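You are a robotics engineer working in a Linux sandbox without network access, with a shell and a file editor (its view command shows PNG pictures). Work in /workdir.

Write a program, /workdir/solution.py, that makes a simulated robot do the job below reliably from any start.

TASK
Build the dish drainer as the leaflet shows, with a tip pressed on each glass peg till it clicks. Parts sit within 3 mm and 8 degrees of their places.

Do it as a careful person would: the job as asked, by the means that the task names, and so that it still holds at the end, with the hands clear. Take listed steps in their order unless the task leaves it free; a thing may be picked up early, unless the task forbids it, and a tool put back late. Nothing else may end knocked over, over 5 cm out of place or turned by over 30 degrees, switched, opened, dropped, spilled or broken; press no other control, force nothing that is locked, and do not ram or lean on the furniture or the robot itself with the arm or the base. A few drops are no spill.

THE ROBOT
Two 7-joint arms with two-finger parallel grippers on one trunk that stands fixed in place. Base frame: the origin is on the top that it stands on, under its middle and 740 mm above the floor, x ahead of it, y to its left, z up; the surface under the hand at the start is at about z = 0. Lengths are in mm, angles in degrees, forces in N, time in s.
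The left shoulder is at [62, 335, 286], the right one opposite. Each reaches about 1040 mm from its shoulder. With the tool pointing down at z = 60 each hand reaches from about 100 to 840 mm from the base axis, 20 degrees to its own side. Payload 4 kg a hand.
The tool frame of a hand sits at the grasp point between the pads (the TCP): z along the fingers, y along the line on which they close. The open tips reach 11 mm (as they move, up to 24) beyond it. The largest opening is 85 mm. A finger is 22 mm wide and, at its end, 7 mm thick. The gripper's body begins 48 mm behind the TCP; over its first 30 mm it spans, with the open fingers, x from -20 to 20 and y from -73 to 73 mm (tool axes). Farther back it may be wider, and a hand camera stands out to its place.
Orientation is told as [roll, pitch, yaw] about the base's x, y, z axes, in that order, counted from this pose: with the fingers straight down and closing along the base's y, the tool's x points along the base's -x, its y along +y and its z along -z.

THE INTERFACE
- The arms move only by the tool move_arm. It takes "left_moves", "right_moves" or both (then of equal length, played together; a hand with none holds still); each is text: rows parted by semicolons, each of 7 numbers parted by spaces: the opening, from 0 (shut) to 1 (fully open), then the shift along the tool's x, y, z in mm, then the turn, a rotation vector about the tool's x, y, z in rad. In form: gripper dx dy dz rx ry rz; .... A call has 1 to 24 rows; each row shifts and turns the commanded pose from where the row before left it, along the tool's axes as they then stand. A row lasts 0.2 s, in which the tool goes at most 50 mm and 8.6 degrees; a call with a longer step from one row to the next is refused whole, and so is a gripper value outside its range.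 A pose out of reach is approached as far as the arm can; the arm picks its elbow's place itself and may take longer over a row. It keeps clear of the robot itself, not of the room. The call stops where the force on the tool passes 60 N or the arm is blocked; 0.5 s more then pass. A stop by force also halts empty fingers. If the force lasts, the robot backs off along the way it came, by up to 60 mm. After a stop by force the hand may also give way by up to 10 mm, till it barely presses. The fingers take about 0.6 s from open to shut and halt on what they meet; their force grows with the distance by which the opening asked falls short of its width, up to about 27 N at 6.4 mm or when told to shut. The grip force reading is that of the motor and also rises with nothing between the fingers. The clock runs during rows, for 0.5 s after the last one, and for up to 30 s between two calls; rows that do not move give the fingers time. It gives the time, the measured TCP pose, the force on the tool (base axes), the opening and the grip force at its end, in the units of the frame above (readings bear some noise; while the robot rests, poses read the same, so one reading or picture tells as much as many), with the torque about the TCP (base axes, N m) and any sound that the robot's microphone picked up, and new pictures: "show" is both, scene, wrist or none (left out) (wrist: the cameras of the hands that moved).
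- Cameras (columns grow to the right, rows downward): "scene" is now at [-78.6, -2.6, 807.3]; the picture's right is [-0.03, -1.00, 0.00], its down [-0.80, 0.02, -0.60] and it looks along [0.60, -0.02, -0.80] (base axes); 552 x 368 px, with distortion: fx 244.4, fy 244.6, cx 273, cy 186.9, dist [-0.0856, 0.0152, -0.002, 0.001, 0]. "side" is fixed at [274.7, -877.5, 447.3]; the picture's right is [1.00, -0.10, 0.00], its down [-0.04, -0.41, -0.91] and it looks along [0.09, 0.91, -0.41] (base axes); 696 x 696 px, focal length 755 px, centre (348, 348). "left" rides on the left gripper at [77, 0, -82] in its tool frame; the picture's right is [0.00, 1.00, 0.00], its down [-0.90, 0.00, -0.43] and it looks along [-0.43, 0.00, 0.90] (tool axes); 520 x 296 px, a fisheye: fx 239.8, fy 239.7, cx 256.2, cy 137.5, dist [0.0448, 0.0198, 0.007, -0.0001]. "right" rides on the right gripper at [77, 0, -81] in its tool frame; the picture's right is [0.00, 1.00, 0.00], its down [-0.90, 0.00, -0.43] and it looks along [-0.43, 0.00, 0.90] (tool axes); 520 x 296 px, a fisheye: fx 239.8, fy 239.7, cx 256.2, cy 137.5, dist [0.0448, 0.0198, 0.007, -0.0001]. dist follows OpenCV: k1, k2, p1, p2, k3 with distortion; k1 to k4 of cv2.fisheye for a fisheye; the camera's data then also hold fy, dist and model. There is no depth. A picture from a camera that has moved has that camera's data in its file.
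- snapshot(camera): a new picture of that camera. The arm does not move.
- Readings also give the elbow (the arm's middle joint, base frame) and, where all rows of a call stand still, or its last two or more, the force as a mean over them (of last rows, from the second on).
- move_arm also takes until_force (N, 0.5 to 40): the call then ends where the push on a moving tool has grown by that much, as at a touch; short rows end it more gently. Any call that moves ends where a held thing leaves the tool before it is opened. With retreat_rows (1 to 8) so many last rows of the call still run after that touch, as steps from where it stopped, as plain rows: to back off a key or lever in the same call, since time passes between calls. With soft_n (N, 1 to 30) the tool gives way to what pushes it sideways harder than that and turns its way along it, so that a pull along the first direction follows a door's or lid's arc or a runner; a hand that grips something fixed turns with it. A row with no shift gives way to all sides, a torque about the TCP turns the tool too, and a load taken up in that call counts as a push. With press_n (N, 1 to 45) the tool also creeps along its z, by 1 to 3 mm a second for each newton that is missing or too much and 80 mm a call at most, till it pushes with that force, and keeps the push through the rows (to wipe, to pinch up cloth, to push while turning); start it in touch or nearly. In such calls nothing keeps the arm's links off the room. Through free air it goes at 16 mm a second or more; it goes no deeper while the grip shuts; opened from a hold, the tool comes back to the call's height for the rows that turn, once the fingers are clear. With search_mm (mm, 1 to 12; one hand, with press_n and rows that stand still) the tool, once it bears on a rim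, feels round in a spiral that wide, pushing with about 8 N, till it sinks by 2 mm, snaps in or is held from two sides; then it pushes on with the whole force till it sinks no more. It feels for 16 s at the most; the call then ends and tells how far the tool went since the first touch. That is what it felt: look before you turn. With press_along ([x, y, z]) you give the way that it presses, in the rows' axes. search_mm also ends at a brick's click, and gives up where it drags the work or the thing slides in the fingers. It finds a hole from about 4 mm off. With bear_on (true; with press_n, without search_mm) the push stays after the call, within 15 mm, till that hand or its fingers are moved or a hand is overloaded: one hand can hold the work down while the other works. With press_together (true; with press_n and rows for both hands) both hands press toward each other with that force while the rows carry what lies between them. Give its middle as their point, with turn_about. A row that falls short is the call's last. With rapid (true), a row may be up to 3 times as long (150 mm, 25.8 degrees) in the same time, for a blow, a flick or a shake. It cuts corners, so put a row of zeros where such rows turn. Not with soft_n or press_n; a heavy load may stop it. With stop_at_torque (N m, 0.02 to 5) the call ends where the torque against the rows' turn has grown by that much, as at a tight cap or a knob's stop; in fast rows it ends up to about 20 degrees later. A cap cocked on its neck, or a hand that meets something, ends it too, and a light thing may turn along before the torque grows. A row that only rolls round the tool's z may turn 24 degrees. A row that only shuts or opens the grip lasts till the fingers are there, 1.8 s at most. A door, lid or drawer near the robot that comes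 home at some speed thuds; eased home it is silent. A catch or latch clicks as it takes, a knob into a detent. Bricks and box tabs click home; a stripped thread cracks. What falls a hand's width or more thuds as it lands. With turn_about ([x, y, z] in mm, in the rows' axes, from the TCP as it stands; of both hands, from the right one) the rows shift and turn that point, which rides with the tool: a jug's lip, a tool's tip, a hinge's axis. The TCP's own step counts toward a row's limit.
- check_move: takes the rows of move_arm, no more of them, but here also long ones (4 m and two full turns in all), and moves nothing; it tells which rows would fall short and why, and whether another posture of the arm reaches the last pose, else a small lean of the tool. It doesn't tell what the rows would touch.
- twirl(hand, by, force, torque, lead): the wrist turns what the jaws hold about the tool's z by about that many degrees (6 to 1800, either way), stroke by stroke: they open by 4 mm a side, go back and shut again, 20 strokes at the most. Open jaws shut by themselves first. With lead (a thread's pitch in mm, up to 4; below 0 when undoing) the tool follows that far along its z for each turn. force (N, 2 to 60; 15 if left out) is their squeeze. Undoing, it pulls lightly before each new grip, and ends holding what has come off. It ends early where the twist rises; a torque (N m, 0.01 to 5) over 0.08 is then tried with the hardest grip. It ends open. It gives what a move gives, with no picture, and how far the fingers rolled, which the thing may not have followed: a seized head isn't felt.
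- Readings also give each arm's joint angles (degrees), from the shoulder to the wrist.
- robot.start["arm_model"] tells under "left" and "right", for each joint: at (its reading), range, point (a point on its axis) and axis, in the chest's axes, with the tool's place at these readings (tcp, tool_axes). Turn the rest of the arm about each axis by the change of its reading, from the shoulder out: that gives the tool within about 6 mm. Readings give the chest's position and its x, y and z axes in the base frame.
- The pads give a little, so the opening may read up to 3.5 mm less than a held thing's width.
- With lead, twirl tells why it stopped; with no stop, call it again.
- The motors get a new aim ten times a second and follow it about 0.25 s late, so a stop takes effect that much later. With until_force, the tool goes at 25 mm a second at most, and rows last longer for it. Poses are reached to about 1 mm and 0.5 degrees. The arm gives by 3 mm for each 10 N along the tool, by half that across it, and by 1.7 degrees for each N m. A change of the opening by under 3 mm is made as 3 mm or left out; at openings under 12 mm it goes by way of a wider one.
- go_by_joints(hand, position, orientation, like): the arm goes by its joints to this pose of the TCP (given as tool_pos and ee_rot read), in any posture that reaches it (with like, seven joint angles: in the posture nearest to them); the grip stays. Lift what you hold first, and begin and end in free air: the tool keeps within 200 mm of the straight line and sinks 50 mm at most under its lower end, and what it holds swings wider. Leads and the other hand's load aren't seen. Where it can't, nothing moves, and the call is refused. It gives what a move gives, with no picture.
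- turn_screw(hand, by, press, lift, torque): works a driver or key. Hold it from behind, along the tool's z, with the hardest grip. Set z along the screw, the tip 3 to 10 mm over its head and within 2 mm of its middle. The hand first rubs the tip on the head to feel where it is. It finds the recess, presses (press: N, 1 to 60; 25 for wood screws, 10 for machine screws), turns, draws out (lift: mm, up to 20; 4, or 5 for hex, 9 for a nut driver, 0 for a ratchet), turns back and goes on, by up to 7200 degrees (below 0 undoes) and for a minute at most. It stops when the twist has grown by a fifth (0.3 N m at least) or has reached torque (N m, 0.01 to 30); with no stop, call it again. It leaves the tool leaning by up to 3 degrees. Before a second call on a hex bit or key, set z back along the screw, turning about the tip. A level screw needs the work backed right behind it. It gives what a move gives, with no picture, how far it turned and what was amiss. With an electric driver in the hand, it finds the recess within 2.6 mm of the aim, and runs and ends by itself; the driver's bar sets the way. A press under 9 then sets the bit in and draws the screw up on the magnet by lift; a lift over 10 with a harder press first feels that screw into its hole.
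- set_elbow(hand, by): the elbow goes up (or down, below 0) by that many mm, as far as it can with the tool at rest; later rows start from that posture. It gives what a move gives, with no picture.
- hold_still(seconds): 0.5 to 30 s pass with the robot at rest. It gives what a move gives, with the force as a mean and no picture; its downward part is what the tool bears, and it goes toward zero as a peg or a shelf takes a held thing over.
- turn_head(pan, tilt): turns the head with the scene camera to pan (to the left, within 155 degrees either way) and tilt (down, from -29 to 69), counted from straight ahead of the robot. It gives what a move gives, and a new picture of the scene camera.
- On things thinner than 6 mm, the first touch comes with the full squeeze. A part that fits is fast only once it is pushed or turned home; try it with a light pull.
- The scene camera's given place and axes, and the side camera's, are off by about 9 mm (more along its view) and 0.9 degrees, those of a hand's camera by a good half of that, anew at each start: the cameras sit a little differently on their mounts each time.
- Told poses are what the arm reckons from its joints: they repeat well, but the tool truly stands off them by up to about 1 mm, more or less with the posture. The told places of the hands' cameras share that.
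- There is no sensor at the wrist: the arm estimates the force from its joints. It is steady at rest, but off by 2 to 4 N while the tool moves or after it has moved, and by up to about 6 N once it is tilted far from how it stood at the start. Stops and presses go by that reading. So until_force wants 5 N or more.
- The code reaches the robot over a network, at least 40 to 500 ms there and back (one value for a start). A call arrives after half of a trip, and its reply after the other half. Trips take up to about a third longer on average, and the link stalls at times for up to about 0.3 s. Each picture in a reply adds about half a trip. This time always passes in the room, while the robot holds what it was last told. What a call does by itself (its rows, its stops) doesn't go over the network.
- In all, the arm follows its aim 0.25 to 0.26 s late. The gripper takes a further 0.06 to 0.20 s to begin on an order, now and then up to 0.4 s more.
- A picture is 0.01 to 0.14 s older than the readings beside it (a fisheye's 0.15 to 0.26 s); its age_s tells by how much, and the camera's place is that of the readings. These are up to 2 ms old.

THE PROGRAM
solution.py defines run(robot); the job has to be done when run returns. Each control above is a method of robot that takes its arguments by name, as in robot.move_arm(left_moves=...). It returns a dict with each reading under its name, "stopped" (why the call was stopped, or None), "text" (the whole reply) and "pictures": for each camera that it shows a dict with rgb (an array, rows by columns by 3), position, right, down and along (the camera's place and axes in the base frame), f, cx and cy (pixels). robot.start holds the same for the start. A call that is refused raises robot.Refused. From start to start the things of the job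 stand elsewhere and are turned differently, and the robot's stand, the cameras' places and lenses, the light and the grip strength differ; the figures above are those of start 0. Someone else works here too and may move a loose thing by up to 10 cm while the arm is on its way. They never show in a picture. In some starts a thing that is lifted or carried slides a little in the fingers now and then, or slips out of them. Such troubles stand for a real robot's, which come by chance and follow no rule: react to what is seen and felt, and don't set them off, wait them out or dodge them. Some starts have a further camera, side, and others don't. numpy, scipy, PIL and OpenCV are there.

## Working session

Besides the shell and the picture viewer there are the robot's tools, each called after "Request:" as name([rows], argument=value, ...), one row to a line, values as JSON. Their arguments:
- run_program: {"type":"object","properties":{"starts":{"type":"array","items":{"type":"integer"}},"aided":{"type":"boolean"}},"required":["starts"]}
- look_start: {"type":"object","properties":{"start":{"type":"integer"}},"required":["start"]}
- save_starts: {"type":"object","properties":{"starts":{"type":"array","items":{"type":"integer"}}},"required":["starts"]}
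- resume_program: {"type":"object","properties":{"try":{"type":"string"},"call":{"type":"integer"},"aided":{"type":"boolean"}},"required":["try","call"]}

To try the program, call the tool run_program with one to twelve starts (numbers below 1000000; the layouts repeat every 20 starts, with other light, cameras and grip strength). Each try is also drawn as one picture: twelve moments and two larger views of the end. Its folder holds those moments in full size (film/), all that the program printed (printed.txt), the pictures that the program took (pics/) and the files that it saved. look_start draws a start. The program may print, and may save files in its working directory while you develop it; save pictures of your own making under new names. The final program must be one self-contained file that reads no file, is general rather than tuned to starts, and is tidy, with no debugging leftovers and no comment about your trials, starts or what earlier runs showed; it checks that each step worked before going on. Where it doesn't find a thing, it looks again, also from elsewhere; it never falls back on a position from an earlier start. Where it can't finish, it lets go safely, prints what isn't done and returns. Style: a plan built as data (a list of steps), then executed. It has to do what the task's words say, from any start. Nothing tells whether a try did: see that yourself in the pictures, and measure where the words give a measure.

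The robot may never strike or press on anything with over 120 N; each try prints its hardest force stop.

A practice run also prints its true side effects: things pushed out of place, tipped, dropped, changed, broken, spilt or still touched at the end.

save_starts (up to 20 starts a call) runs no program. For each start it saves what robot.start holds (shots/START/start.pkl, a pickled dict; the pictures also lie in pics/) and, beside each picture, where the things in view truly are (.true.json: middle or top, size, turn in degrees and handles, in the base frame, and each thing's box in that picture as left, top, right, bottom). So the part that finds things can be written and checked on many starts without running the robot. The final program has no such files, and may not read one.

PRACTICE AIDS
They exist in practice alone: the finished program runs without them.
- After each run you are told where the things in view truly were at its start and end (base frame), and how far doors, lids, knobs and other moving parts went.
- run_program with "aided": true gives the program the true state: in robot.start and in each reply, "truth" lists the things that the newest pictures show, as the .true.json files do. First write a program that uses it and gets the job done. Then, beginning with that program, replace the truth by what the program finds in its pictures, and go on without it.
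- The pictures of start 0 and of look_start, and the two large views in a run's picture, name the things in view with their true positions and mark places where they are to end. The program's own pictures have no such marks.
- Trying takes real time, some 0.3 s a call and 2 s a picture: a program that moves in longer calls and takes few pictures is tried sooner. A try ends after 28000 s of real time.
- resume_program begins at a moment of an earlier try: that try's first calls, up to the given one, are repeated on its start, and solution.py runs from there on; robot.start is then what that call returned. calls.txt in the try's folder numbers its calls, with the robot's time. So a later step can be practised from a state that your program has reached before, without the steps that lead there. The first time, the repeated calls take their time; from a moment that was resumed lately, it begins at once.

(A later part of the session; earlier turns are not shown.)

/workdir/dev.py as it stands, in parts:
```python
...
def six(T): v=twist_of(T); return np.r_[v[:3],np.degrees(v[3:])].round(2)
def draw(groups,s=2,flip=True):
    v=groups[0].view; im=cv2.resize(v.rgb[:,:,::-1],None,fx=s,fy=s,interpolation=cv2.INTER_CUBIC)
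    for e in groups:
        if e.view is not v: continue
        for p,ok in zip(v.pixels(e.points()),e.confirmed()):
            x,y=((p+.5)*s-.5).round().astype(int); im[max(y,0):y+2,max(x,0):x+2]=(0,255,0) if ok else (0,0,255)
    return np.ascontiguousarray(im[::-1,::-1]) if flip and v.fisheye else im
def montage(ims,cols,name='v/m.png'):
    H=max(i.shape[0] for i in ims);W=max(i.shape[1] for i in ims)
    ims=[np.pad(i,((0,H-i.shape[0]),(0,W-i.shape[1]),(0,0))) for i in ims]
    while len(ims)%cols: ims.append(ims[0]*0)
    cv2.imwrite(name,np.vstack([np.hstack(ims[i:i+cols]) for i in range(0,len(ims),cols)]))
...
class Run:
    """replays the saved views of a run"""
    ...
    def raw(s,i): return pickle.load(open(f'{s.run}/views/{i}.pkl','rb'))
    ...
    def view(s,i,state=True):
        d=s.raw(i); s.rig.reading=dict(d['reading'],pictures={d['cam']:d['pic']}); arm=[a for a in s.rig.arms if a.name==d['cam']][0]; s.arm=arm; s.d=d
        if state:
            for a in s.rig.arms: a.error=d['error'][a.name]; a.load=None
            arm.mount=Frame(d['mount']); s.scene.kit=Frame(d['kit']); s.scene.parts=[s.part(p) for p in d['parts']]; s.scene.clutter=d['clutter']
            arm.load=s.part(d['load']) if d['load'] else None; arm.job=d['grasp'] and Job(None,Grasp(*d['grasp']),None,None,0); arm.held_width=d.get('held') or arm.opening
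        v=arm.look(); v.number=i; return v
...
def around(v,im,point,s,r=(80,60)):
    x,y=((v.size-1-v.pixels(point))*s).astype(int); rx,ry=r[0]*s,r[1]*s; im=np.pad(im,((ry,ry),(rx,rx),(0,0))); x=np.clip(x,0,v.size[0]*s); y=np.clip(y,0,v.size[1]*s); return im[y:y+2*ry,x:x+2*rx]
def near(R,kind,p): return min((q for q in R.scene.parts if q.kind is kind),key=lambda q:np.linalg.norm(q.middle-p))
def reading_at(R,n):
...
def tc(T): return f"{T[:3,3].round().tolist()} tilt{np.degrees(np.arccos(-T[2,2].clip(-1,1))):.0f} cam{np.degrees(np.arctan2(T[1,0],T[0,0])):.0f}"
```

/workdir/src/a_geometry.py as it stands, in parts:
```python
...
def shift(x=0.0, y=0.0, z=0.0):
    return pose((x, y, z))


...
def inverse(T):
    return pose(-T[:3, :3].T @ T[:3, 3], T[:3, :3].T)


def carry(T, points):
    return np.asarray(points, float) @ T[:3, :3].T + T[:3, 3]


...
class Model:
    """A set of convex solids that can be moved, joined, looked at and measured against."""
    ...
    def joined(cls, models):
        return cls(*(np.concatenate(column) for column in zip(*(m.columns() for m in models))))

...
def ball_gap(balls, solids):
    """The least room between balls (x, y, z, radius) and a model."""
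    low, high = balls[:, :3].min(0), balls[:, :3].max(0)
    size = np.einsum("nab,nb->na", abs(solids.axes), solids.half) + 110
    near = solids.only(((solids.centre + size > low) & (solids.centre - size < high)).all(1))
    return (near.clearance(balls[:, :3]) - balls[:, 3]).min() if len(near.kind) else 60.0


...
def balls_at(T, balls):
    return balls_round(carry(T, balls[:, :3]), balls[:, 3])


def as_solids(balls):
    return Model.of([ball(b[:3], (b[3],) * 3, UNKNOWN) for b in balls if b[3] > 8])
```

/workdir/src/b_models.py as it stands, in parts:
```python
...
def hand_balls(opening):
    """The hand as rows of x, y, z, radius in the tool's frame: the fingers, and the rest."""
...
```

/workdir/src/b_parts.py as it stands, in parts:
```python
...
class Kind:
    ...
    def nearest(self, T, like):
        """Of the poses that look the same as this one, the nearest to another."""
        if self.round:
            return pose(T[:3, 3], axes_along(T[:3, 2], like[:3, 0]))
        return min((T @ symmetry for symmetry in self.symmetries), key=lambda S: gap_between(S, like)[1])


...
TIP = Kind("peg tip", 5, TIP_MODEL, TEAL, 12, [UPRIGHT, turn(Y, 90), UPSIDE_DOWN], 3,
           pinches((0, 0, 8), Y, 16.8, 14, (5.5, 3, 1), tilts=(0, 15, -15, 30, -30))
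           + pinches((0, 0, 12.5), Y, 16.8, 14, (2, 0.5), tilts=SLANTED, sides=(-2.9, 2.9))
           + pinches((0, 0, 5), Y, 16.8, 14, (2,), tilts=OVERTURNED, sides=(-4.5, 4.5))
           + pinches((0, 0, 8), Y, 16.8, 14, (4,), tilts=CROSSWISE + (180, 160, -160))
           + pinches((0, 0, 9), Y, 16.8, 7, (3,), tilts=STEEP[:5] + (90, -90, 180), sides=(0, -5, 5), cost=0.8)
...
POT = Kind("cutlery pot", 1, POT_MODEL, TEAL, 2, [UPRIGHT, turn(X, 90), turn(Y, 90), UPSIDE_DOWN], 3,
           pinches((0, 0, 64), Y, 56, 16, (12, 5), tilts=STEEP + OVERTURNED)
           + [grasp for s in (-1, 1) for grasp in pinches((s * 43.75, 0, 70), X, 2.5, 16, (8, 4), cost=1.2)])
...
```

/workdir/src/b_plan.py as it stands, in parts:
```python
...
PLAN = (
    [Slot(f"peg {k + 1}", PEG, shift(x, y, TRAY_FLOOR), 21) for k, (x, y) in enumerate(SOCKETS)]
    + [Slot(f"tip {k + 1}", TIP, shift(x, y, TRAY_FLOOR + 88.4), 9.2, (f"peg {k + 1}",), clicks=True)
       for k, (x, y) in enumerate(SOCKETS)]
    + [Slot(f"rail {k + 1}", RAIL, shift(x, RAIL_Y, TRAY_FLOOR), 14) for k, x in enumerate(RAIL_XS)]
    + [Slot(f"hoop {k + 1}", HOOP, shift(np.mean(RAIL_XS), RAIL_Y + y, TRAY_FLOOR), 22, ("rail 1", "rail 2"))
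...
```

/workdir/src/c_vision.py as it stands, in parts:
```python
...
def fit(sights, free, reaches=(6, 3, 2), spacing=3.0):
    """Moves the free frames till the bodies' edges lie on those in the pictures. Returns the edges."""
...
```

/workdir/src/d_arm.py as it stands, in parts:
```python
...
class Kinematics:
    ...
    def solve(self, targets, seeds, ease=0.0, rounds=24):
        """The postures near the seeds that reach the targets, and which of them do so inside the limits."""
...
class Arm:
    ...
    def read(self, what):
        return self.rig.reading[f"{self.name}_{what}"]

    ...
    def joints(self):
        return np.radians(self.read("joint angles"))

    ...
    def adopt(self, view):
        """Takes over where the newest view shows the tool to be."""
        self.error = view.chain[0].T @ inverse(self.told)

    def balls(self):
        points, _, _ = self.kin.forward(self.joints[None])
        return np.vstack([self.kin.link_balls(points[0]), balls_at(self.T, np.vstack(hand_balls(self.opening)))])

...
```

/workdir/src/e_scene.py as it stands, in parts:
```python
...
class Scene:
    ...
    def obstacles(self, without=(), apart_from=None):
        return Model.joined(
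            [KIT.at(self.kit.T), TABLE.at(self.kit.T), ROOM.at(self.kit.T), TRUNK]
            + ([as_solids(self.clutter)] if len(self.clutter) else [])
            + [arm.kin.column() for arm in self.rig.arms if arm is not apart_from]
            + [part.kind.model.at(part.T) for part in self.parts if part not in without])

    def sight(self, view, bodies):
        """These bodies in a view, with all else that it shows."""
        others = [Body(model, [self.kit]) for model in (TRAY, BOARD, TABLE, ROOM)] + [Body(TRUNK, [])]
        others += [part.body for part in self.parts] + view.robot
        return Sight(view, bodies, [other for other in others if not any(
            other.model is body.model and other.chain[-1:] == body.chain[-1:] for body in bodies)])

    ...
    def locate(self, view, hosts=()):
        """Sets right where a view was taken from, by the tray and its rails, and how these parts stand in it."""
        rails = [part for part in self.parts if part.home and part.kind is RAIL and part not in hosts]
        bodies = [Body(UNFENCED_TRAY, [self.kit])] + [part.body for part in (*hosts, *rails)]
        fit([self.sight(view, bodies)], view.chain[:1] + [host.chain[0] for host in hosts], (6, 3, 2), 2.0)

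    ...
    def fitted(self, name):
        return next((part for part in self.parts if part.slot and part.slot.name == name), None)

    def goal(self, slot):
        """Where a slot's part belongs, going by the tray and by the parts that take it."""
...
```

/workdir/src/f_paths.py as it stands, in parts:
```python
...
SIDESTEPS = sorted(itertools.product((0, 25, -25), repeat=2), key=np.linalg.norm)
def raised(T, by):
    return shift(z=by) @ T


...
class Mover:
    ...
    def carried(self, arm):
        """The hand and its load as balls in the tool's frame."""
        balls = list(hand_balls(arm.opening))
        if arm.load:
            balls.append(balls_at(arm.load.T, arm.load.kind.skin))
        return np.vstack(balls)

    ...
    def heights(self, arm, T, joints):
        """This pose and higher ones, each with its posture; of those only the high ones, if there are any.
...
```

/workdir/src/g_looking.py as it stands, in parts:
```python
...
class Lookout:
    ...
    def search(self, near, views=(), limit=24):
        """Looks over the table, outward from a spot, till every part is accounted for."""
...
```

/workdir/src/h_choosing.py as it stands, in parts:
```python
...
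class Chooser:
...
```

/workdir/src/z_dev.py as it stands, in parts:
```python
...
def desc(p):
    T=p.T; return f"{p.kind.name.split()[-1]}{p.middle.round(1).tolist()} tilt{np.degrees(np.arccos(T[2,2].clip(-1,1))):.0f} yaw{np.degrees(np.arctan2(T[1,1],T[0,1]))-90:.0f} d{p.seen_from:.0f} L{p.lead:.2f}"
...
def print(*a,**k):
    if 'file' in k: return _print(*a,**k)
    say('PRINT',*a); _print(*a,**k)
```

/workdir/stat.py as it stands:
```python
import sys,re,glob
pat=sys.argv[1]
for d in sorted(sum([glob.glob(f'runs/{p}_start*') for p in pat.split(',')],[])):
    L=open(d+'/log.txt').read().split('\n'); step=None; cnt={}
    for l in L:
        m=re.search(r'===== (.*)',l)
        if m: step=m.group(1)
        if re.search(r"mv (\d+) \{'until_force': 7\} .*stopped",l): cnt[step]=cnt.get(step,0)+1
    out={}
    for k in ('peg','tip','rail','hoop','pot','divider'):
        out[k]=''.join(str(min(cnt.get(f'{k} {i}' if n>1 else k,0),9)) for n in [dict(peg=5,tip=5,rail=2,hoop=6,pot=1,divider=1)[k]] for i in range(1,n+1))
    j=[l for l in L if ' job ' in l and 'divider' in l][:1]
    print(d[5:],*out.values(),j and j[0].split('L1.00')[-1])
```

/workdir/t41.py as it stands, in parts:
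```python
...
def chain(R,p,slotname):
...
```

```bash
cd /workdir; export OMP_NUM_THREADS=1 OPENBLAS_NUM_THREADS=1; cat >> t51.py <<'E'
T=arm.T; sol=sc.obstacles(); balls=balls_at(T,hand); lowest=(balls[:,2]-balls[:,3]).min(); print('lowest',lowest)
for up in (0,20,40,60,80,120,190):
    Hh=raised(T,up); f,r=arm.kin.solve(Hh[None],arm.joints[None],rounds=10)
    print(up,'body',round(ball_gap(balls_at(Hh,hand_balls(arm.opening)[1]),sol),1),'all',[round(ball_gap(balls_at(shift(*s)@Hh,hand),solids)) for s in SIDESTEPS],r,np.degrees(f[0]).round())
print(SIDESTEPS)
R=Run('021_start225'); v=R.view(32); sc=R.scene; mv=R.mover; ch=Chooser(R.rig,sc,mv)
for a in R.rig.arms: a.steady=a.told
reading_at(R,149); part=near(R,TIP,(198,-94,9)); print(desc(part)); slot=[s for s in PLAN if s.name=='tip 1'][0]
job=ch.job(part,[sc.goal(slot)],slot.depth,steep=True); arm=job.pick.arm; print(arm.name,np.degrees(job.pick.joints[0]).round())
reading_at(R,153)
H=mv.heights(arm,arm.T,arm.joints); print([tc(T) for T,_ in H]); H2=mv.heights(arm,job.pick.path[0][0],job.pick.joints[0]); print([tc(T) for T,_ in H2])
other=as_solids(R.rig.other(arm).balls()); solids=Model.joined([sc.obstacles(),other]); around=Model.joined([sc.obstacles(apart_from=arm),other]); hand=mv.carried(arm); sol=sc.obstacles()
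T=job.pick.path[0][0]
for up in (0,20,40,60,80,120,190):
    Hh=raised(T,up); f,r=arm.kin.solve(Hh[None],job.pick.joints[0][None],rounds=10)
    print(up,'body',round(ball_gap(balls_at(Hh,hand_balls(arm.opening)[1]),sol),1),'all',[round(ball_gap(balls_at(shift(*s)@Hh,hand),solids)) for s in SIDESTEPS],r,np.degrees(f[0]).round())
E
python3 t51.py | tail -22
```

```text
[(5, 50), (56, 119), (69, 173), (41, 196), (68, 217), (96, 233), (100, 247), (115, 256)]
[  60.13 -329.98    0.  ] [ 59.87 330.02   0.  ]
lowest 37.67827036874457
0 body 4.5 all [4, 15, 1, 29, -19, 37, 26, -5, -24] [ True] [ 76.  71.  -1.  30. -10.  90. -45.]
20 body 4.5 all [4, 15, 1, 29, -19, 37, 26, -5, -24] [ True] [ 76.  70.  -1.  28. -10.  92. -46.]
40 body 4.5 all [4, 15, 1, 29, -19, 37, 26, -10, -24] [ True] [ 76.  69.  -1.  26. -10.  95. -46.]
60 body 4.5 all [4, 15, 1, 29, -19, 37, 26, -10, -24] [ True] [ 76.  69.  -1.  24. -10.  98. -47.]
80 body 4.5 all [4, 15, 1, 29, -19, 37, 26, -10, -24] [ True] [ 76.  69.  -1.  20. -10. 102. -47.]
120 body 4.5 all [4, 15, 1, 29, -19, 37, 26, -10, -24] [False] [ 76.  71.  -1.   6. -11. 113. -49.]
190 body 16.3 all [16, 15, 18, 39, -9, 40, 37, -10, -6] [False] [ 76.  72.  -0.  -8. -12. 125. -52.]
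[(0, 0), (0, 25), (0, -25), (25, 0), (-25, 0), (25, 25), (25, -25), (-25, 25), (-25, -25)]
tip[199.0, -96.9, 9.1] tilt90 yaw-180 d354 L0.10
left [ 142.   70.   46.  103.   16.   45. -125.]
['[465.0, 400.0, 755.0] tilt68 cam10']
['[145.0, -97.0, 141.0] tilt60 cam0', '[145.0, -97.0, 186.0] tilt60 cam0', '[145.0, -97.0, 256.0] tilt60 cam0']
0 body 7.8 all [8, -6, 24, 12, 5, 3, 9, -20, 24] [ True] [ 142.   70.   46.  103.   16.   45. -125.]
20 body 7.8 all [8, -6, 31, 23, 5, 3, 28, -20, 30] [ True] [ 143.   67.   47.  103.   17.   46. -124.]
40 body 9.3 all [9, 0, 32, 27, 7, 4, 43, -12, 31] [ True] [ 143.   65.   48.  104.   18.   47. -123.]
60 body 21.7 all [22, 6, 39, 29, 20, 4, 49, 7, 38] [ True] [ 143.   62.   49.  104.   19.   49. -122.]
80 body 29.7 all [30, 5, 52, 29, 31, 4, 53, 6, 51] [ True] [ 144.   60.   50.  104.   20.   50. -120.]
120 body 28.8 all [29, 4, 54, 27, 30, 3, 52, 5, 55] [ True] [ 145.   55.   52.  104.   22.   54. -118.]
190 body 28.9 all [29, 4, 53, 27, 30, 2, 52, 5, 55] [ True] [ 147.   48.   56.  102.   25.   60. -113.]
```

```bash
cd /workdir; export OMP_NUM_THREADS=1 OPENBLAS_NUM_THREADS=1; python3 - <<'E'
import re,glob,numpy as np
for d in sorted(glob.glob('runs/021_*')):
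    step=None; out=[]
    for l in open(d+'/log.txt'):
        m=re.search(r'===== (.*)',l)
        if m: step=m.group(1)
        m=re.search(r"c(\d+) .* mv (\d+) .*foot (\[.*?\]) F (\[.*?\])",l)
        if m:
            F=np.array(m.group(4)[1:-1].split(),float); f=np.array(m.group(3)[1:-1].split(),float)
            if np.hypot(*F[:2])>6.0 and abs(f[0])+abs(f[1])<12: out.append(f"{step}:c{m.group(1)} F{F.round().astype(int).tolist()} z{f[2]:.0f}")
    print(d[5:],len(out),' | '.join(out[:7]))
E
awk '/===== divider/{n++} n==1' runs/021_start207/log.txt | grep -v "mv [1-6] " | sed 's/^\[[^]]*\]//; s/stopped in row.*/x/; s/{.until_force.: 7} //' | cut -c1-130 | head -64
```

```text
021_start200 0 
021_start201 0 
021_start203 0 
021_start204 0 
021_start207 0 
021_start208 0 
021_start210 0 
021_start214 0 
021_start222 0 
021_start225 1 divider:c663 F[-6, -2, 16] z-1
021_start231 1 peg 1:c41 F[-6, -2, 9] z-1
021_start233 0 
 ===== divider
 job 0.2s divider[307.3, -284.3, 57.2] tilt0 yaw-0 d0 L1.00 left g0 cost0.72 pick tilt0 cam180 place tilt0 cam-180
   view 116 (0.0s)
   taken w 36.0 load [-0.3  0.  -0.1  0.  -0.1  0. ]
   align 117 load [-0.1  0.7  0.3  0.4 -0.1  0.4] tool [-0.1  0.1 -0.2] ok 0.66
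   align 118 load [-0.  -0.3 -0.1 -0.5  0.   0. ] tool [ 0.  -0.1 -0. ] ok 0.77
     mv 9 foot [-0.  -0.  71.8  0.2  0.1  0.1] F [ 0.  -1.3  0.7] w 36.0 x
   align 119 load [ 0.1  0.  -0.1 -0.  -0.   0. ] tool [-0.1  0.2  0.5] ok 0.77
     mv 13 foot [ 3.2  3.6 72.7  0.4  0.2  0.1] F [-0.7 -1.8  0.1] w 36.0 x
   gauge [ 0.4  0.  -1. ]
   align 120 load [ 0.2  0.5  0.2  0.3 -0.2  0.3] tool [ 0.2  0.1 -0.4] ok 0.79
     mv 10 foot [-0.  -0.2 72.8  0.  -0.2  0.1] F [-1.3 -2.4  3.3] w 36.0 x
   align 121 load [ 0.  -0.   0.   0.1 -0.  -0. ] tool [-0.1  0.   0.4] ok 0.81
     mv 10 foot [ 0.2 -0.  72.3  0.2  0.1 -0.2] F [-0.6 -3.1  2.2] w 36.0 x
   align 122 load [ 0.  -0.   0.  -0.1 -0.   0.1] tool [0.1 0.1 0.4] ok 0.77
     mv 9 foot [-0.8  0.2 71.6  0.2  0.1 -0. ] F [-0.2 -2.3  0.9] w 36.0 x
   align 123 load [-0.1  0.2  0.1  0.2  0.  -0.1] tool [-0.4 -0.2  0.6] ok 0.82
     mv 9 foot [ 1.7 -0.7 72.1 -0.7 -0.2  0. ] F [-0.5 -1.3  7.4] w 36.0
   align 124 load [-0.1  0.1  0.1 -0.   0.  -0. ] tool [ 0.1 -0.1 -0.2] ok 0.80
     mv 10 foot [-0.8  0.4 71.5 -0.2 -0.3  0.3] F [-1.  -1.9  2.4] w 36.0 x
   align 125 load [ 0.2  0.  -0.2  0.1 -0.1 -0. ] tool [0.1 0.2 0.6] ok 0.80
     mv 10 foot [ 0.6  0.1 72.4 -0.2 -0.3  0.2] F [-0.6 -0.9  1.5] w 36.0 x
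   align 126 load [-0.2 -0.1  0.2 -0.1  0.   0.1] tool [ 0.1 -0.  -0.2] ok 0.81
     mv 10 foot [ 0.4  0.2 72.3 -0.2 -0.2  0.1] F [-0.3 -1.9  1.2] w 36.0 x
   align 127 load [ 0.  -0.1 -0.1 -0.   0.   0. ] tool [-0.1  0.1  0.4] ok 0.79
     mv 10 foot [ 1.8 -0.3 72.3 -0.1 -0.1  0.1] F [-0.5 -1.1  1. ] w 36.0 x
   align 128 load [ 0.  -0.2 -0.1 -0.1  0.   0. ] tool [0.2 0.1 0.4] ok 0.79
     mv 10 foot [-1.6 -0.1 71.9 -0.1 -0.2 -0. ] F [ 0.1 -2.4  1.8] w 36.0 x
   align 129 load [ 0.   0.2  0.   0.1 -0.  -0.1] tool [-0.1  0.3  0.4] ok 0.81
     mv 10 foot [ 2.7  0.1 72.2 -0.2 -0.3  0.2] F [-0.6 -1.9  0. ] w 36.0 x
   align 130 load [-0.  -0.  -0.   0.1  0.   0.1] tool [0.1 0.  0.3] ok 0.78
     mv 9 foot [-2.2  0.4 72.3 -0.1 -0.1  0.2] F [-0.4 -1.2  2.8] w 36.0 x
   align 131 load [-0.   0.1  0.1  0.  -0.   0. ] tool [-0.2  0.3  0.6] ok 0.82
     mv 9 foot [ 0.   1.5 71.9 -0.2 -0.3  0.1] F [-2.4 -1.9  2.3] w 36.0 x
   align 132 load [ 0.2 -0.2 -0.3 -0.2 -0.  -0.1] tool [0.5 0.1 0.4] ok 0.77
     mv 9 foot [ 0.6  2.  72.6 -0.  -0.2  0.1] F [ 0.1 -1.6  1.5] w 36.0 x
   align 133 load [-0.1  0.1  0.1  0.   0.   0.1] tool [ 0.1 -0.   0.2] ok 0.74
     mv 10 foot [-0.2  2.  72.2 -0.2 -0.2  0. ] F [ 0.  -2.6  1.5] w 36.0 x
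   align 134 load [-0.   0.1 -0.   0.1  0.  -0.2] tool [ 0.1 -0.1  0.2] ok 0.77
     mv 9 foot [ 0.  -2.6 72.6 -0.2 -0.3  0.2] F [-0.9 -0.2  0.9] w 36.0 x
   align 135 load [-0.  -0.2  0.   0.1  0.   0.2] tool [0.  0.  0.4] ok 0.74
     mv 10 foot [ 0.9 -1.3 72.4 -0.2 -0.   0.1] F [ 0.1 -2.5 -0.6] w 36.0 x
   align 136 load [-0.   0.   0.  -0.  -0.   0.1] tool [0.  0.1 0.3] ok 0.80
     mv 10 foot [-0.3 -1.4 72.3 -0.1 -0.   0. ] F [-2.   0.1  2.5] w 36.0 x
   align 137 load [ 0.   0.2 -0.   0.2 -0.  -0. ] tool [-0.1 -0.   0.2] ok 0.82
     mv 10 foot [-0.3  2.7 73.6 -0.2 -0.   0.2] F [-1.4 -3.   1. ] w 36.0 x
   align 138 load [-0.  -0.   0.  -0.2  0.  -0.1] tool [ 0.2  0.3 -0.2] ok 0.79
     mv 10 foot [ 1.3  3.2 73.6  0.3 -0.2  0.1] F [ 0.4 -0.8  2.3] w 36.0 x
   align 139 load [ 0.1 -0.1 -0.1 -0.  -0.   0.1] tool [-0.  -0.1  0.2] ok 0.78
     mv 10 foot [-0.   3.1 74.   0.3 -0.2 -0.1] F [-0.3 -1.2  0.3] w 36.0 x
   align 140 load [-0.1 -0.   0.1  0.   0.  -0. ] tool [-0.1  0.1  0.2] ok 0.78
     mv 9 foot [ 0.8 -3.6 74.6  0.1  0.  -0.1] F [ 0.1 -1.8  1.5] w 36.0 x
   align 141 load [ 0.1 -0.1 -0.1  0.   0.  -0. ] tool [-0.1 -0.1  0.1] ok 0.82
     mv 9 foot [ 1.4 -3.6 74.8 -0.2  0.  -0. ] F [-0.8 -2.7 -0.6] w 36.0 x
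   align 142 load [-0.1  0.   0.1 -0.   0.   0.1] tool [ 0.2 -0.1 -0. ] ok 0.80
     mv 10 foot [-0.2 -3.5 74.5 -0.5 -0.1 -0.2] F [-0.1 -0.8  0.1] w 36.0 x
 PRINT divider: the pot divider does not go in
   align 143 load [-0.2 -0.5  0.2 -0.3 -0.1 -0.4] tool [-0.2  0.4  0.5] ok 0.89
   align 144 load [-0.   0.2 -0.   0.1  0.   0. ] tool [-0.2  0.4 -0. ] ok 0.92
     ! move_arm x
 job 0.2s divider[307.3, -284.3, 57.2] tilt0 yaw-0 d0 L1.00 left g0 cost0.56 pick tilt0 cam180 place tilt1 cam-180
   view 145 (0.1s)
   taken w 36.0 load [-0.3  0.  -0.2  0.   0.1  0. ]
   align 146 load [-0.5 -0.5  1.1  0.1  0.4  0.2] tool [ 0.4 -0.7 -0.5] ok 0.74
```

```bash
cd /workdir; export OMP_NUM_THREADS=1 OPENBLAS_NUM_THREADS=1; awk '/===== divider/{n++} n==1' runs/021_start207/log.txt | sed 's/^\[[^]]*\]//; s/stopped in row.*/x/; s/{.until_force.: 7} //' | cut -c1-130 | tail -12; cat > t52.py <<'E'
from dev import *
ims=[]
for run,i in [(a.split(':')[0],int(a.split(':')[1])) for a in sys.argv[1:]]:
    R=Run(run); v=R.view(i); a=R.arm; sc=R.scene; pot=sc.fitted('pot')
    sc.locate(v,[pot]); a.adopt(v); ld=a.load
    e=fit([sc.sight(v,v.robot[-1:])],ld.chain[:1],(6,3,2),2.0)
    e2=fit([sc.sight(v,[pot.body])],pot.chain[:1],(2,),2.0)
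    print(i,'load',six(a.job.grasp.T@ld.T),'pot',six(inverse(sc.kit.T@pot.slot.place)@POT.nearest(pot.T,sc.kit.T)))
    c=carry(a.T@ld.T,(0,0,-8)); ims.append(around(v,draw(e+e2,9),c,9,(45,30)))
    ims.append(around(v,cv2.resize(np.uint8((v.rgb[::-1,::-1,::-1]/255.)**0.6*255),None,fx=9,fy=9,interpolation=cv2.INTER_CUBIC),c,9,(45,30)))
montage(ims,2)
E
python3 t52.py 021_start207:121 021_start207:147
```

```text
   misfit tip 5 [149, 150, 151] [0.9 3.2] 0.99
   misfit rail 1 [149, 150, 151] [0.2 0.1] 0.96
   misfit rail 2 [149, 150, 151] [0.4 0.7] 0.84
   misfit hoop 1 [149, 150, 151] [0.8 0.6] 0.79
   misfit hoop 2 [149, 150, 151] [0.7 0.6] 0.75
   misfit hoop 3 [149, 150, 151] [0.4 0.4] 0.84
   misfit hoop 4 [149, 150, 151] [0.4 3. ] 0.85
   misfit hoop 5 [149, 150, 151] [0.1 0.2] 0.86
   misfit hoop 6 [149, 150, 151] [0.  0.2] 0.88
   misfit pot [149, 150, 151] [1.8 2.2] 0.82
   misfit divider [149, 150, 151] [-0.4  1.1] 0.94
 PRINT The dish drainer is built.
121 load [-0.32  0.63  0.54 -0.18 -0.4  -0.76] pot [-0.04  0.49 -0.16 -0.05  0.25  0.13]
147 load [-0.52 -0.5  -1.36  0.06  0.49  0.01] pot [ 0.11  0.56 -0.19  0.16  0.45  0.14]
```

View /workdir/v/m.png

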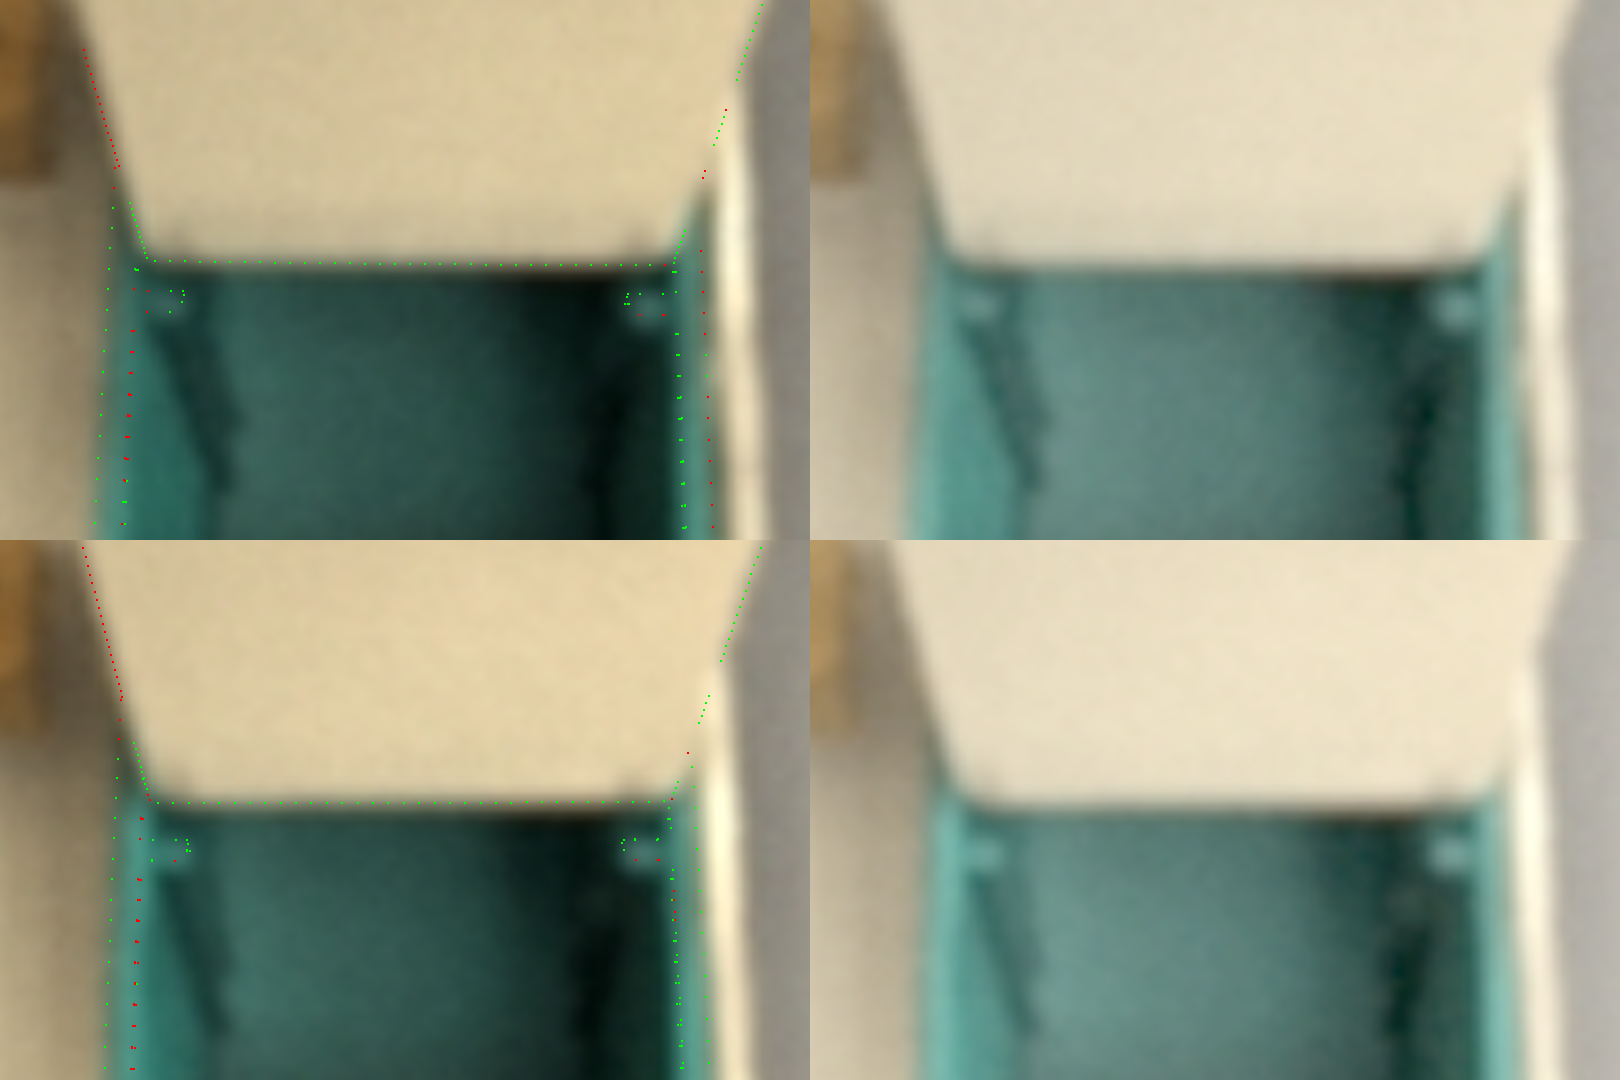

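```bash
cd /workdir; awk '/===== divider/{n++} n==1' runs/021_start207/log.txt | sed 's/^\[[^]]*\]//; s/stopped in row.*/x/; s/{.until_force.: 7} //' | cut -c1-130 | grep -A10 "align 146"; python3 stat.py 021; for d in runs/021_*; do grep -h "misfit \(pot\|divider\)" $d/log.txt | sed 's/^\[[^]]*\]//; s/misfit //' | tr -d '\n'; echo; done
```

```text
   align 146 load [-0.5 -0.5  1.1  0.1  0.4  0.2] tool [ 0.4 -0.7 -0.5] ok 0.74
     mv 4 foot [-0.7 -0.1 80.3  0.   0.3 -0.2] F [-1.4 -0.6  1. ] w 36.0
   align 147 load [-0.  -0.1  0.  -0.1 -0.  -0.2] tool [-0.  -0.6 -0.8] ok 0.73
     mv 4 foot [-0.2  0.4 76.5  0.1 -0.   0. ] F [-0.5 -2.3  0.2] w 36.0
     mv 9 foot [ 0.1  0.4 67.6  0.1 -0.   0. ] F [ 0.5 -1.7  0.4] w 36.0
     mv 24 {'until_force': 9} foot [-0.3  0.7 31.2  0.1 -0.   0. ] F [-0.3 -0.8  1.1] w 36.0
     mv 24 {'until_force': 9} foot [ 0.9 -0.6 -1.   0.1 -0.1 -0.1] F [-2.5 -0.8  6.7] w 36.0
     mv 2 {'until_force': 9} foot [ 0.9 -0.8 -1.   0.1 -0.1 -0.1] F [-3.4  1.1 12.5] w 36.0
     mv 2 {} foot [ 0.8 -0.8 -1.  -0.  -0.1  0. ] F [-1.1 -1.2  6.2] w 36.0
   misfit divider [148] [0.9 1. ] 0.89
 ===== REVIEW
021_start200 00000 11441 00 000220 1 0  right g0 cost1.01 pick tilt0 cam-0 place tilt1 cam-0
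021_start201 00003 51112 00 000000 0 0  right g0 cost1.04 pick tilt0 cam-0 place tilt1 cam-0
021_start203 00003 11141 20 000000 1 0  left g0 cost0.42 pick tilt0 cam-0 place tilt0 cam-0
021_start204 00000 11610 00 000200 0 1  left g0 cost0.73 pick tilt0 cam0 place tilt1 cam0
021_start207 00000 11112 30 000000 2 9  left g0 cost0.72 pick tilt0 cam180 place tilt0 cam-180
021_start208 00000 71112 30 000000 0 1  right g0 cost1.01 pick tilt0 cam-0 place tilt0 cam-0
021_start210 00000 11414 00 000000 0 0  right g0 cost0.57 pick tilt0 cam-0 place tilt0 cam-0
021_start214 00000 21211 00 000004 0 2  left g0 cost0.42 pick tilt0 cam0 place tilt0 cam0
021_start222 00000 11111 30 020000 0 0  right g0 cost1.36 pick tilt0 cam-0 place tilt0 cam-0
021_start225 00002 91112 03 000020 0 0  right g0 cost1.03 pick tilt0 cam0 place tilt1 cam-0
021_start231 00000 11111 20 202040 0 0  right g0 cost1.00 pick tilt0 cam0 place tilt1 cam0
021_start233 00000 11115 00 020000 0 0  right g0 cost1.02 pick tilt0 cam-0 place tilt1 cam-0
   pot [116] [1.4 0.8] 0.89   divider [120] [-1.7  0.1] 0.78   pot [121, 122, 123] [0.8 0.5] 0.92   divider [121, 122, 123] [-0.4  0.4] 0.98
   pot [111] [0.5 0.6] 0.93   divider [115] [-2.9  0.6] 0.87   pot [116, 117, 118] [0.7 0.7] 0.87   divider [116, 117, 118] [-0.7  0.4] 0.96
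   pot [104] [0.4 0.6] 0.91   divider [108] [-2.3  0.5] 0.92   pot [109, 110, 111] [0.6 0.4] 0.91   divider [109, 110, 111] [-0.3  0.5] 0.98
   pot [106] [1.  0.7] 0.9   divider [112] [-1.2  0.2] 0.9   pot [113, 114, 115] [1.5 0.7] 0.92   divider [113, 114, 115] [-0.7  0.9] 0.93   pot [121, 122, 123] [1.1 0.2] 0.95   divider [121, 122, 123] [-0.6  0.8] 0.93   pot [130, 131, 132] [1.1 0.7] 0.9   divider [130, 131, 132] [-0.7  0.3] 0.94
   pot [115] [-0.7  0.2] 0.91   divider [148] [0.9 1. ] 0.89   pot [149, 150, 151] [1.8 2.2] 0.82   divider [149, 150, 151] [-0.4  1.1] 0.94
   pot [103] [0.5 0.4] 0.89   divider [109] [-1.6  0.2] 0.87   pot [110, 111, 112] [1.4 0.6] 0.91   divider [110, 111, 112] [-0.7  0.7] 0.97
   pot [104] [0.2 0.4] 0.88   divider [108] [-3.4  0.8] 0.9   pot [109, 110, 111] [-0.   0.6] 0.8   divider [109, 110, 111] [0.1 0.4] 0.97
   pot [114] [0.7 0.4] 0.89   divider [120] [-2.1  0.4] 0.95   pot [121, 122, 123] [0.4 0.3] 0.93   divider [121, 122, 123] [-0.7  0.4] 0.97
   pot [104] [0.5 0.4] 0.91   divider [108] [-1.6  0.2] 0.97   pot [109, 110, 111] [0.7 0.4] 0.94   divider [109, 110, 111] [-0.4  0.5] 0.95
   pot [120] [1.2 1. ] 0.89   divider [124] [-1.7  0.4] 0.95   pot [125, 126, 127] [0.6 0.4] 0.91   divider [125, 126, 127] [-0.3  0.4] 0.98
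   pot [106] [0.7 0.7] 0.89   divider [110] [-2.   0.8] 0.96   pot [111, 112, 113] [0.3 0.5] 0.87   divider [111, 112, 113] [-0.1  0.4] 0.95
   pot [108] [0.2 1. ] 0.87   divider [112] [-2.7  0.4] 0.87   pot [113, 114, 115] [0.7 0.6] 0.9   divider [113, 114, 115] [-0.2  0.7] 0.98
```

```bash
cd /workdir; export OMP_NUM_THREADS=1 OPENBLAS_NUM_THREADS=1; cat > t53.py <<'E'
from dev import *
import re
for run in sys.argv[1:]:
    R=Run(run); L=open(R.run+'/log.txt').read().split('\n'); steps=[(int(re.search(r' c(\d+) ',l).group(1)),l.split('===== ')[1]) for l in L if '=====' in l]; last=None; out=[]
    for i in range(8,R.n):
        d=R.raw(i); st=[s for c,s in steps if c<d['call']]; st=st[-1] if st else ''
        if not d['load']: continue
        E=d['error'][d['cam']]; K=d['kit']; D=inverse(K)@inverse(E)@K; s=six(D)
        if st!=last: out.append([st,d['cam'][0],s[[0,1,5]].round(1),None])
        out[-1][3]=s[[0,1,5]].round(1); last=st
    print(run,' '.join(f"{a}{b}{e}" for a,b,c,e in out))
E
python3 t53.py 021_start225 021_start231; awk '/===== tip 1/{n++} /===== tip 2/{m++} n==1&&m==0' runs/021_start225/log.txt | sed 's/^\[[^]]*\]//; s/stopped in row.*/x/; s/{.until_force.: 7} //' | grep -v "mv [1-3] {}" | cut -c1-120 | tail -44
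```

```text
021_start225 peg 1r[ 0.9  0.2 -0. ] peg 2r[1.2 0.1 0.1] peg 3r[ 1.   0.3 -0. ] peg 4r[ 1.2 -0.1 -0. ] peg 5r[ 1.7 -2.3 -0.1] tip 1l[ 0.5 -0.2  0. ] tip 2l[-0.2  0.   0. ] tip 3l[-0.3  0.  -0.1] tip 4r[ 1.1  1.  -0. ] tip 5l[ 0.7 -2.1  0.1] rail 1r[ 0.9  1.2 -0. ] rail 2r[ 0.8  1.1 -0. ] hoop 1r[1.  0.2 0. ] hoop 2r[1.4 0.4 0. ] hoop 3r[ 1.2  0.3 -0. ] hoop 4l[ 0.1 -0.2  0. ] hoop 5l[0.3 0.  0.1] hoop 6l[0.1 0.1 0. ] potl[ 0.1 -0.3 -0. ] dividerr[-0.  -1.  -0.2]
021_start231 peg 1r[0.3 0.7 0. ] peg 2r[-0.   0.6 -0. ] peg 3r[ 0.3  0.7 -0.1] peg 4r[ 0.6  0.8 -0.1] peg 5r[ 1.2 -1.1 -0. ] tip 1r[ 0.7  0.8 -0. ] tip 2r[-0.   0.5  0. ] tip 3l[ 0.4 -0.  -0. ] tip 4l[ 0.3 -0.  -0. ] tip 5l[ 0.8 -2.   0.1] rail 1r[0.8 1.2 0. ] rail 2r[ 0.3  0.8 -0. ] hoop 1r[ 0.2  0.6 -0. ] hoop 2r[0.3 0.7 0.1] hoop 3l[0.3 0.2 0.1] hoop 4l[0.2 0.2 0.1] hoop 5l[ 0.2 -0.   0.1] hoop 6l[0.2 0.5 0.1] potl[ 0.  -0.   0.2] dividerr[ 0.1 -0.5 -0.2]
 ===== tip 1
   view 32 (4.1s)
 job 1.0s tip[197.9, -94.0, 9.0] tilt90 yaw-180 d191 L0.26 left g58 cost4.02 pick tilt60 cam0 place tilt30 cam60
 PRINT tip 1: the left arm has no free way to its goal
 job 0.0s tip[197.9, -94.0, 9.0] tilt90 yaw-180 d191 L0.26 None
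 job 1.0s tip[140.1, -23.4, 10.7] tilt0 yaw-0 d206 L0.46 left g0 cost0.86 pick tilt0 cam-120 place tilt0 cam-30
   view 33 (1.3s)
   taken w 14.3 load [ 0.6  0.  -0.2  0.  -0.1  0. ]
     mv 4 {} foot [-322.9 -115.1   12.4    0.1   -0.    -0. ] F [ 0.6 -1.5  0. ] w 14.3
   align 34 load [-0.5 -0.   0.1  0.  -0.4  0. ] tool [-0.6  0.2  0. ] ok 0.58
     mv 4 foot [-0.1 -0.4 16.2  0.1 -0.1 -0. ] F [-0.6 -0.3 -0.6] w 16.3
   align 35 load [ 0.2 -0.   0.3 -0.  -0.5  0. ] tool [-0.1 -0.1 -0.1] ok 0.75
     mv 5 foot [-1.5 -3.1 12.1  0.3  0.2  0. ] F [-0.6  0.4 -0.6] w 16.3
     mv 12 foot [-2.  -3.4  8.8  0.4  0.   0. ] F [-0.4  0.4  1.2] w 16.3 x
   gauge [ 0.2 -0.  -0.4]
   align 36 load [ 0.1 -0.2  0.2  0.  -0.2  0. ] tool [ 0.   0.2 -0.1] ok 0.58
     mv 4 foot [-1.4  1.6 11.4  0.5  0.2  0. ] F [ 0.3  0.1 -0.1] w 16.3
     mv 9 foot [-0.6 -0.2  9.   0.3 -0.2 -0. ] F [ 1.  -0.2  0.1] w 16.3 x
   align 37 load [ 0.   0.1 -0.  -0.  -0.  -0. ] tool [ 0.   0.3 -0. ] ok 0.74
     mv 2 foot [-1.4  1.5 11.6  0.4  0.3  0. ] F [ 0.   0.2 -0.5] w 16.3
     mv 9 foot [-0.8  0.2  9.1  0.4  0.2  0. ] F [ 1.  -0.5  1.6] w 16.3 x
   align 38 load [-0.1  0.1 -0.1 -0.   0.1 -0. ] tool [-0.1 -0.1  0.1] ok 0.66
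     mv 2 foot [-2.7  1.3 12.   0.3  0.2  0. ] F [0.5 1.3 2. ] w 16.3
     mv 9 foot [-0.9  0.8  9.1 -0.  -0.3  0. ] F [-0.4 -0.3  2.5] w 16.3 x
   align 39 load [ 0.   0.   0.   0.  -0.1 -0. ] tool [-0.2 -0.   0.2] ok 0.56
     mv 3 foot [-0.6  0.8 12.5  0.3  0.3  0. ] F [-0.8  0.3 -0.4] w 16.3
     mv 10 foot [ 0.2 -0.5  8.7  0.3  0.3  0. ] F [ 2.2 -0.7  1.2] w 16.3 x
   align 40 load [-0.1  0.  -0.1 -0.   0.1 -0. ] tool [-0.2  0.2 -0.2] ok 0.59
     mv 3 foot [-1.5  0.4 12.4  0.3  0.2  0. ] F [-0.5  1.7  0.6] w 16.3
     mv 10 foot [-0.3 -1.2  9.   0.2 -0.3 -0. ] F [0.1 1.1 2.1] w 16.3 x
   align 41 load [ 0.1 -0.   0.1 -0.  -0.2  0. ] tool [ 0.1 -0.1  0. ] ok 0.69
     mv 3 foot [-0.8  1.6 12.1  0.5  0.4  0. ] F [-0.7  0.5  0.6] w 16.3
     mv 9 foot [0.  0.4 9.1 0.2 0.  0. ] F [ 0.  -2.1  0.5] w 16.3 x
   align 42 load [-0.   0.1 -0.  -0.   0.  -0. ] tool [-0.3  0.1  0.2] ok 0.66
     mv 3 foot [-3.5  2.  11.2  0.2  0.5  0. ] F [-1.   0.7 -0.3] w 16.3
     mv 9 foot [-3.1  1.4  9.2  0.2  0.5  0. ] F [-1.5 -2.6  1.7] w 16.3 x
   align 43 load [-0.1 -0.1  0.   0.  -0.1  0. ] tool [ 0.3  0.  -0.1] ok 0.69
     mv 5 foot [ 1.4 -0.1 12.3  0.   0.5  0. ] F [0.2 2.3 0. ] w 16.3
     mv 10 foot [ 1.8 -0.7  5.4  0.   0.5  0. ] F [-1.6  0.8  1.1] w 16.3 x
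   misfit tip 1 [44] [-0.   1.8] 1.0
```

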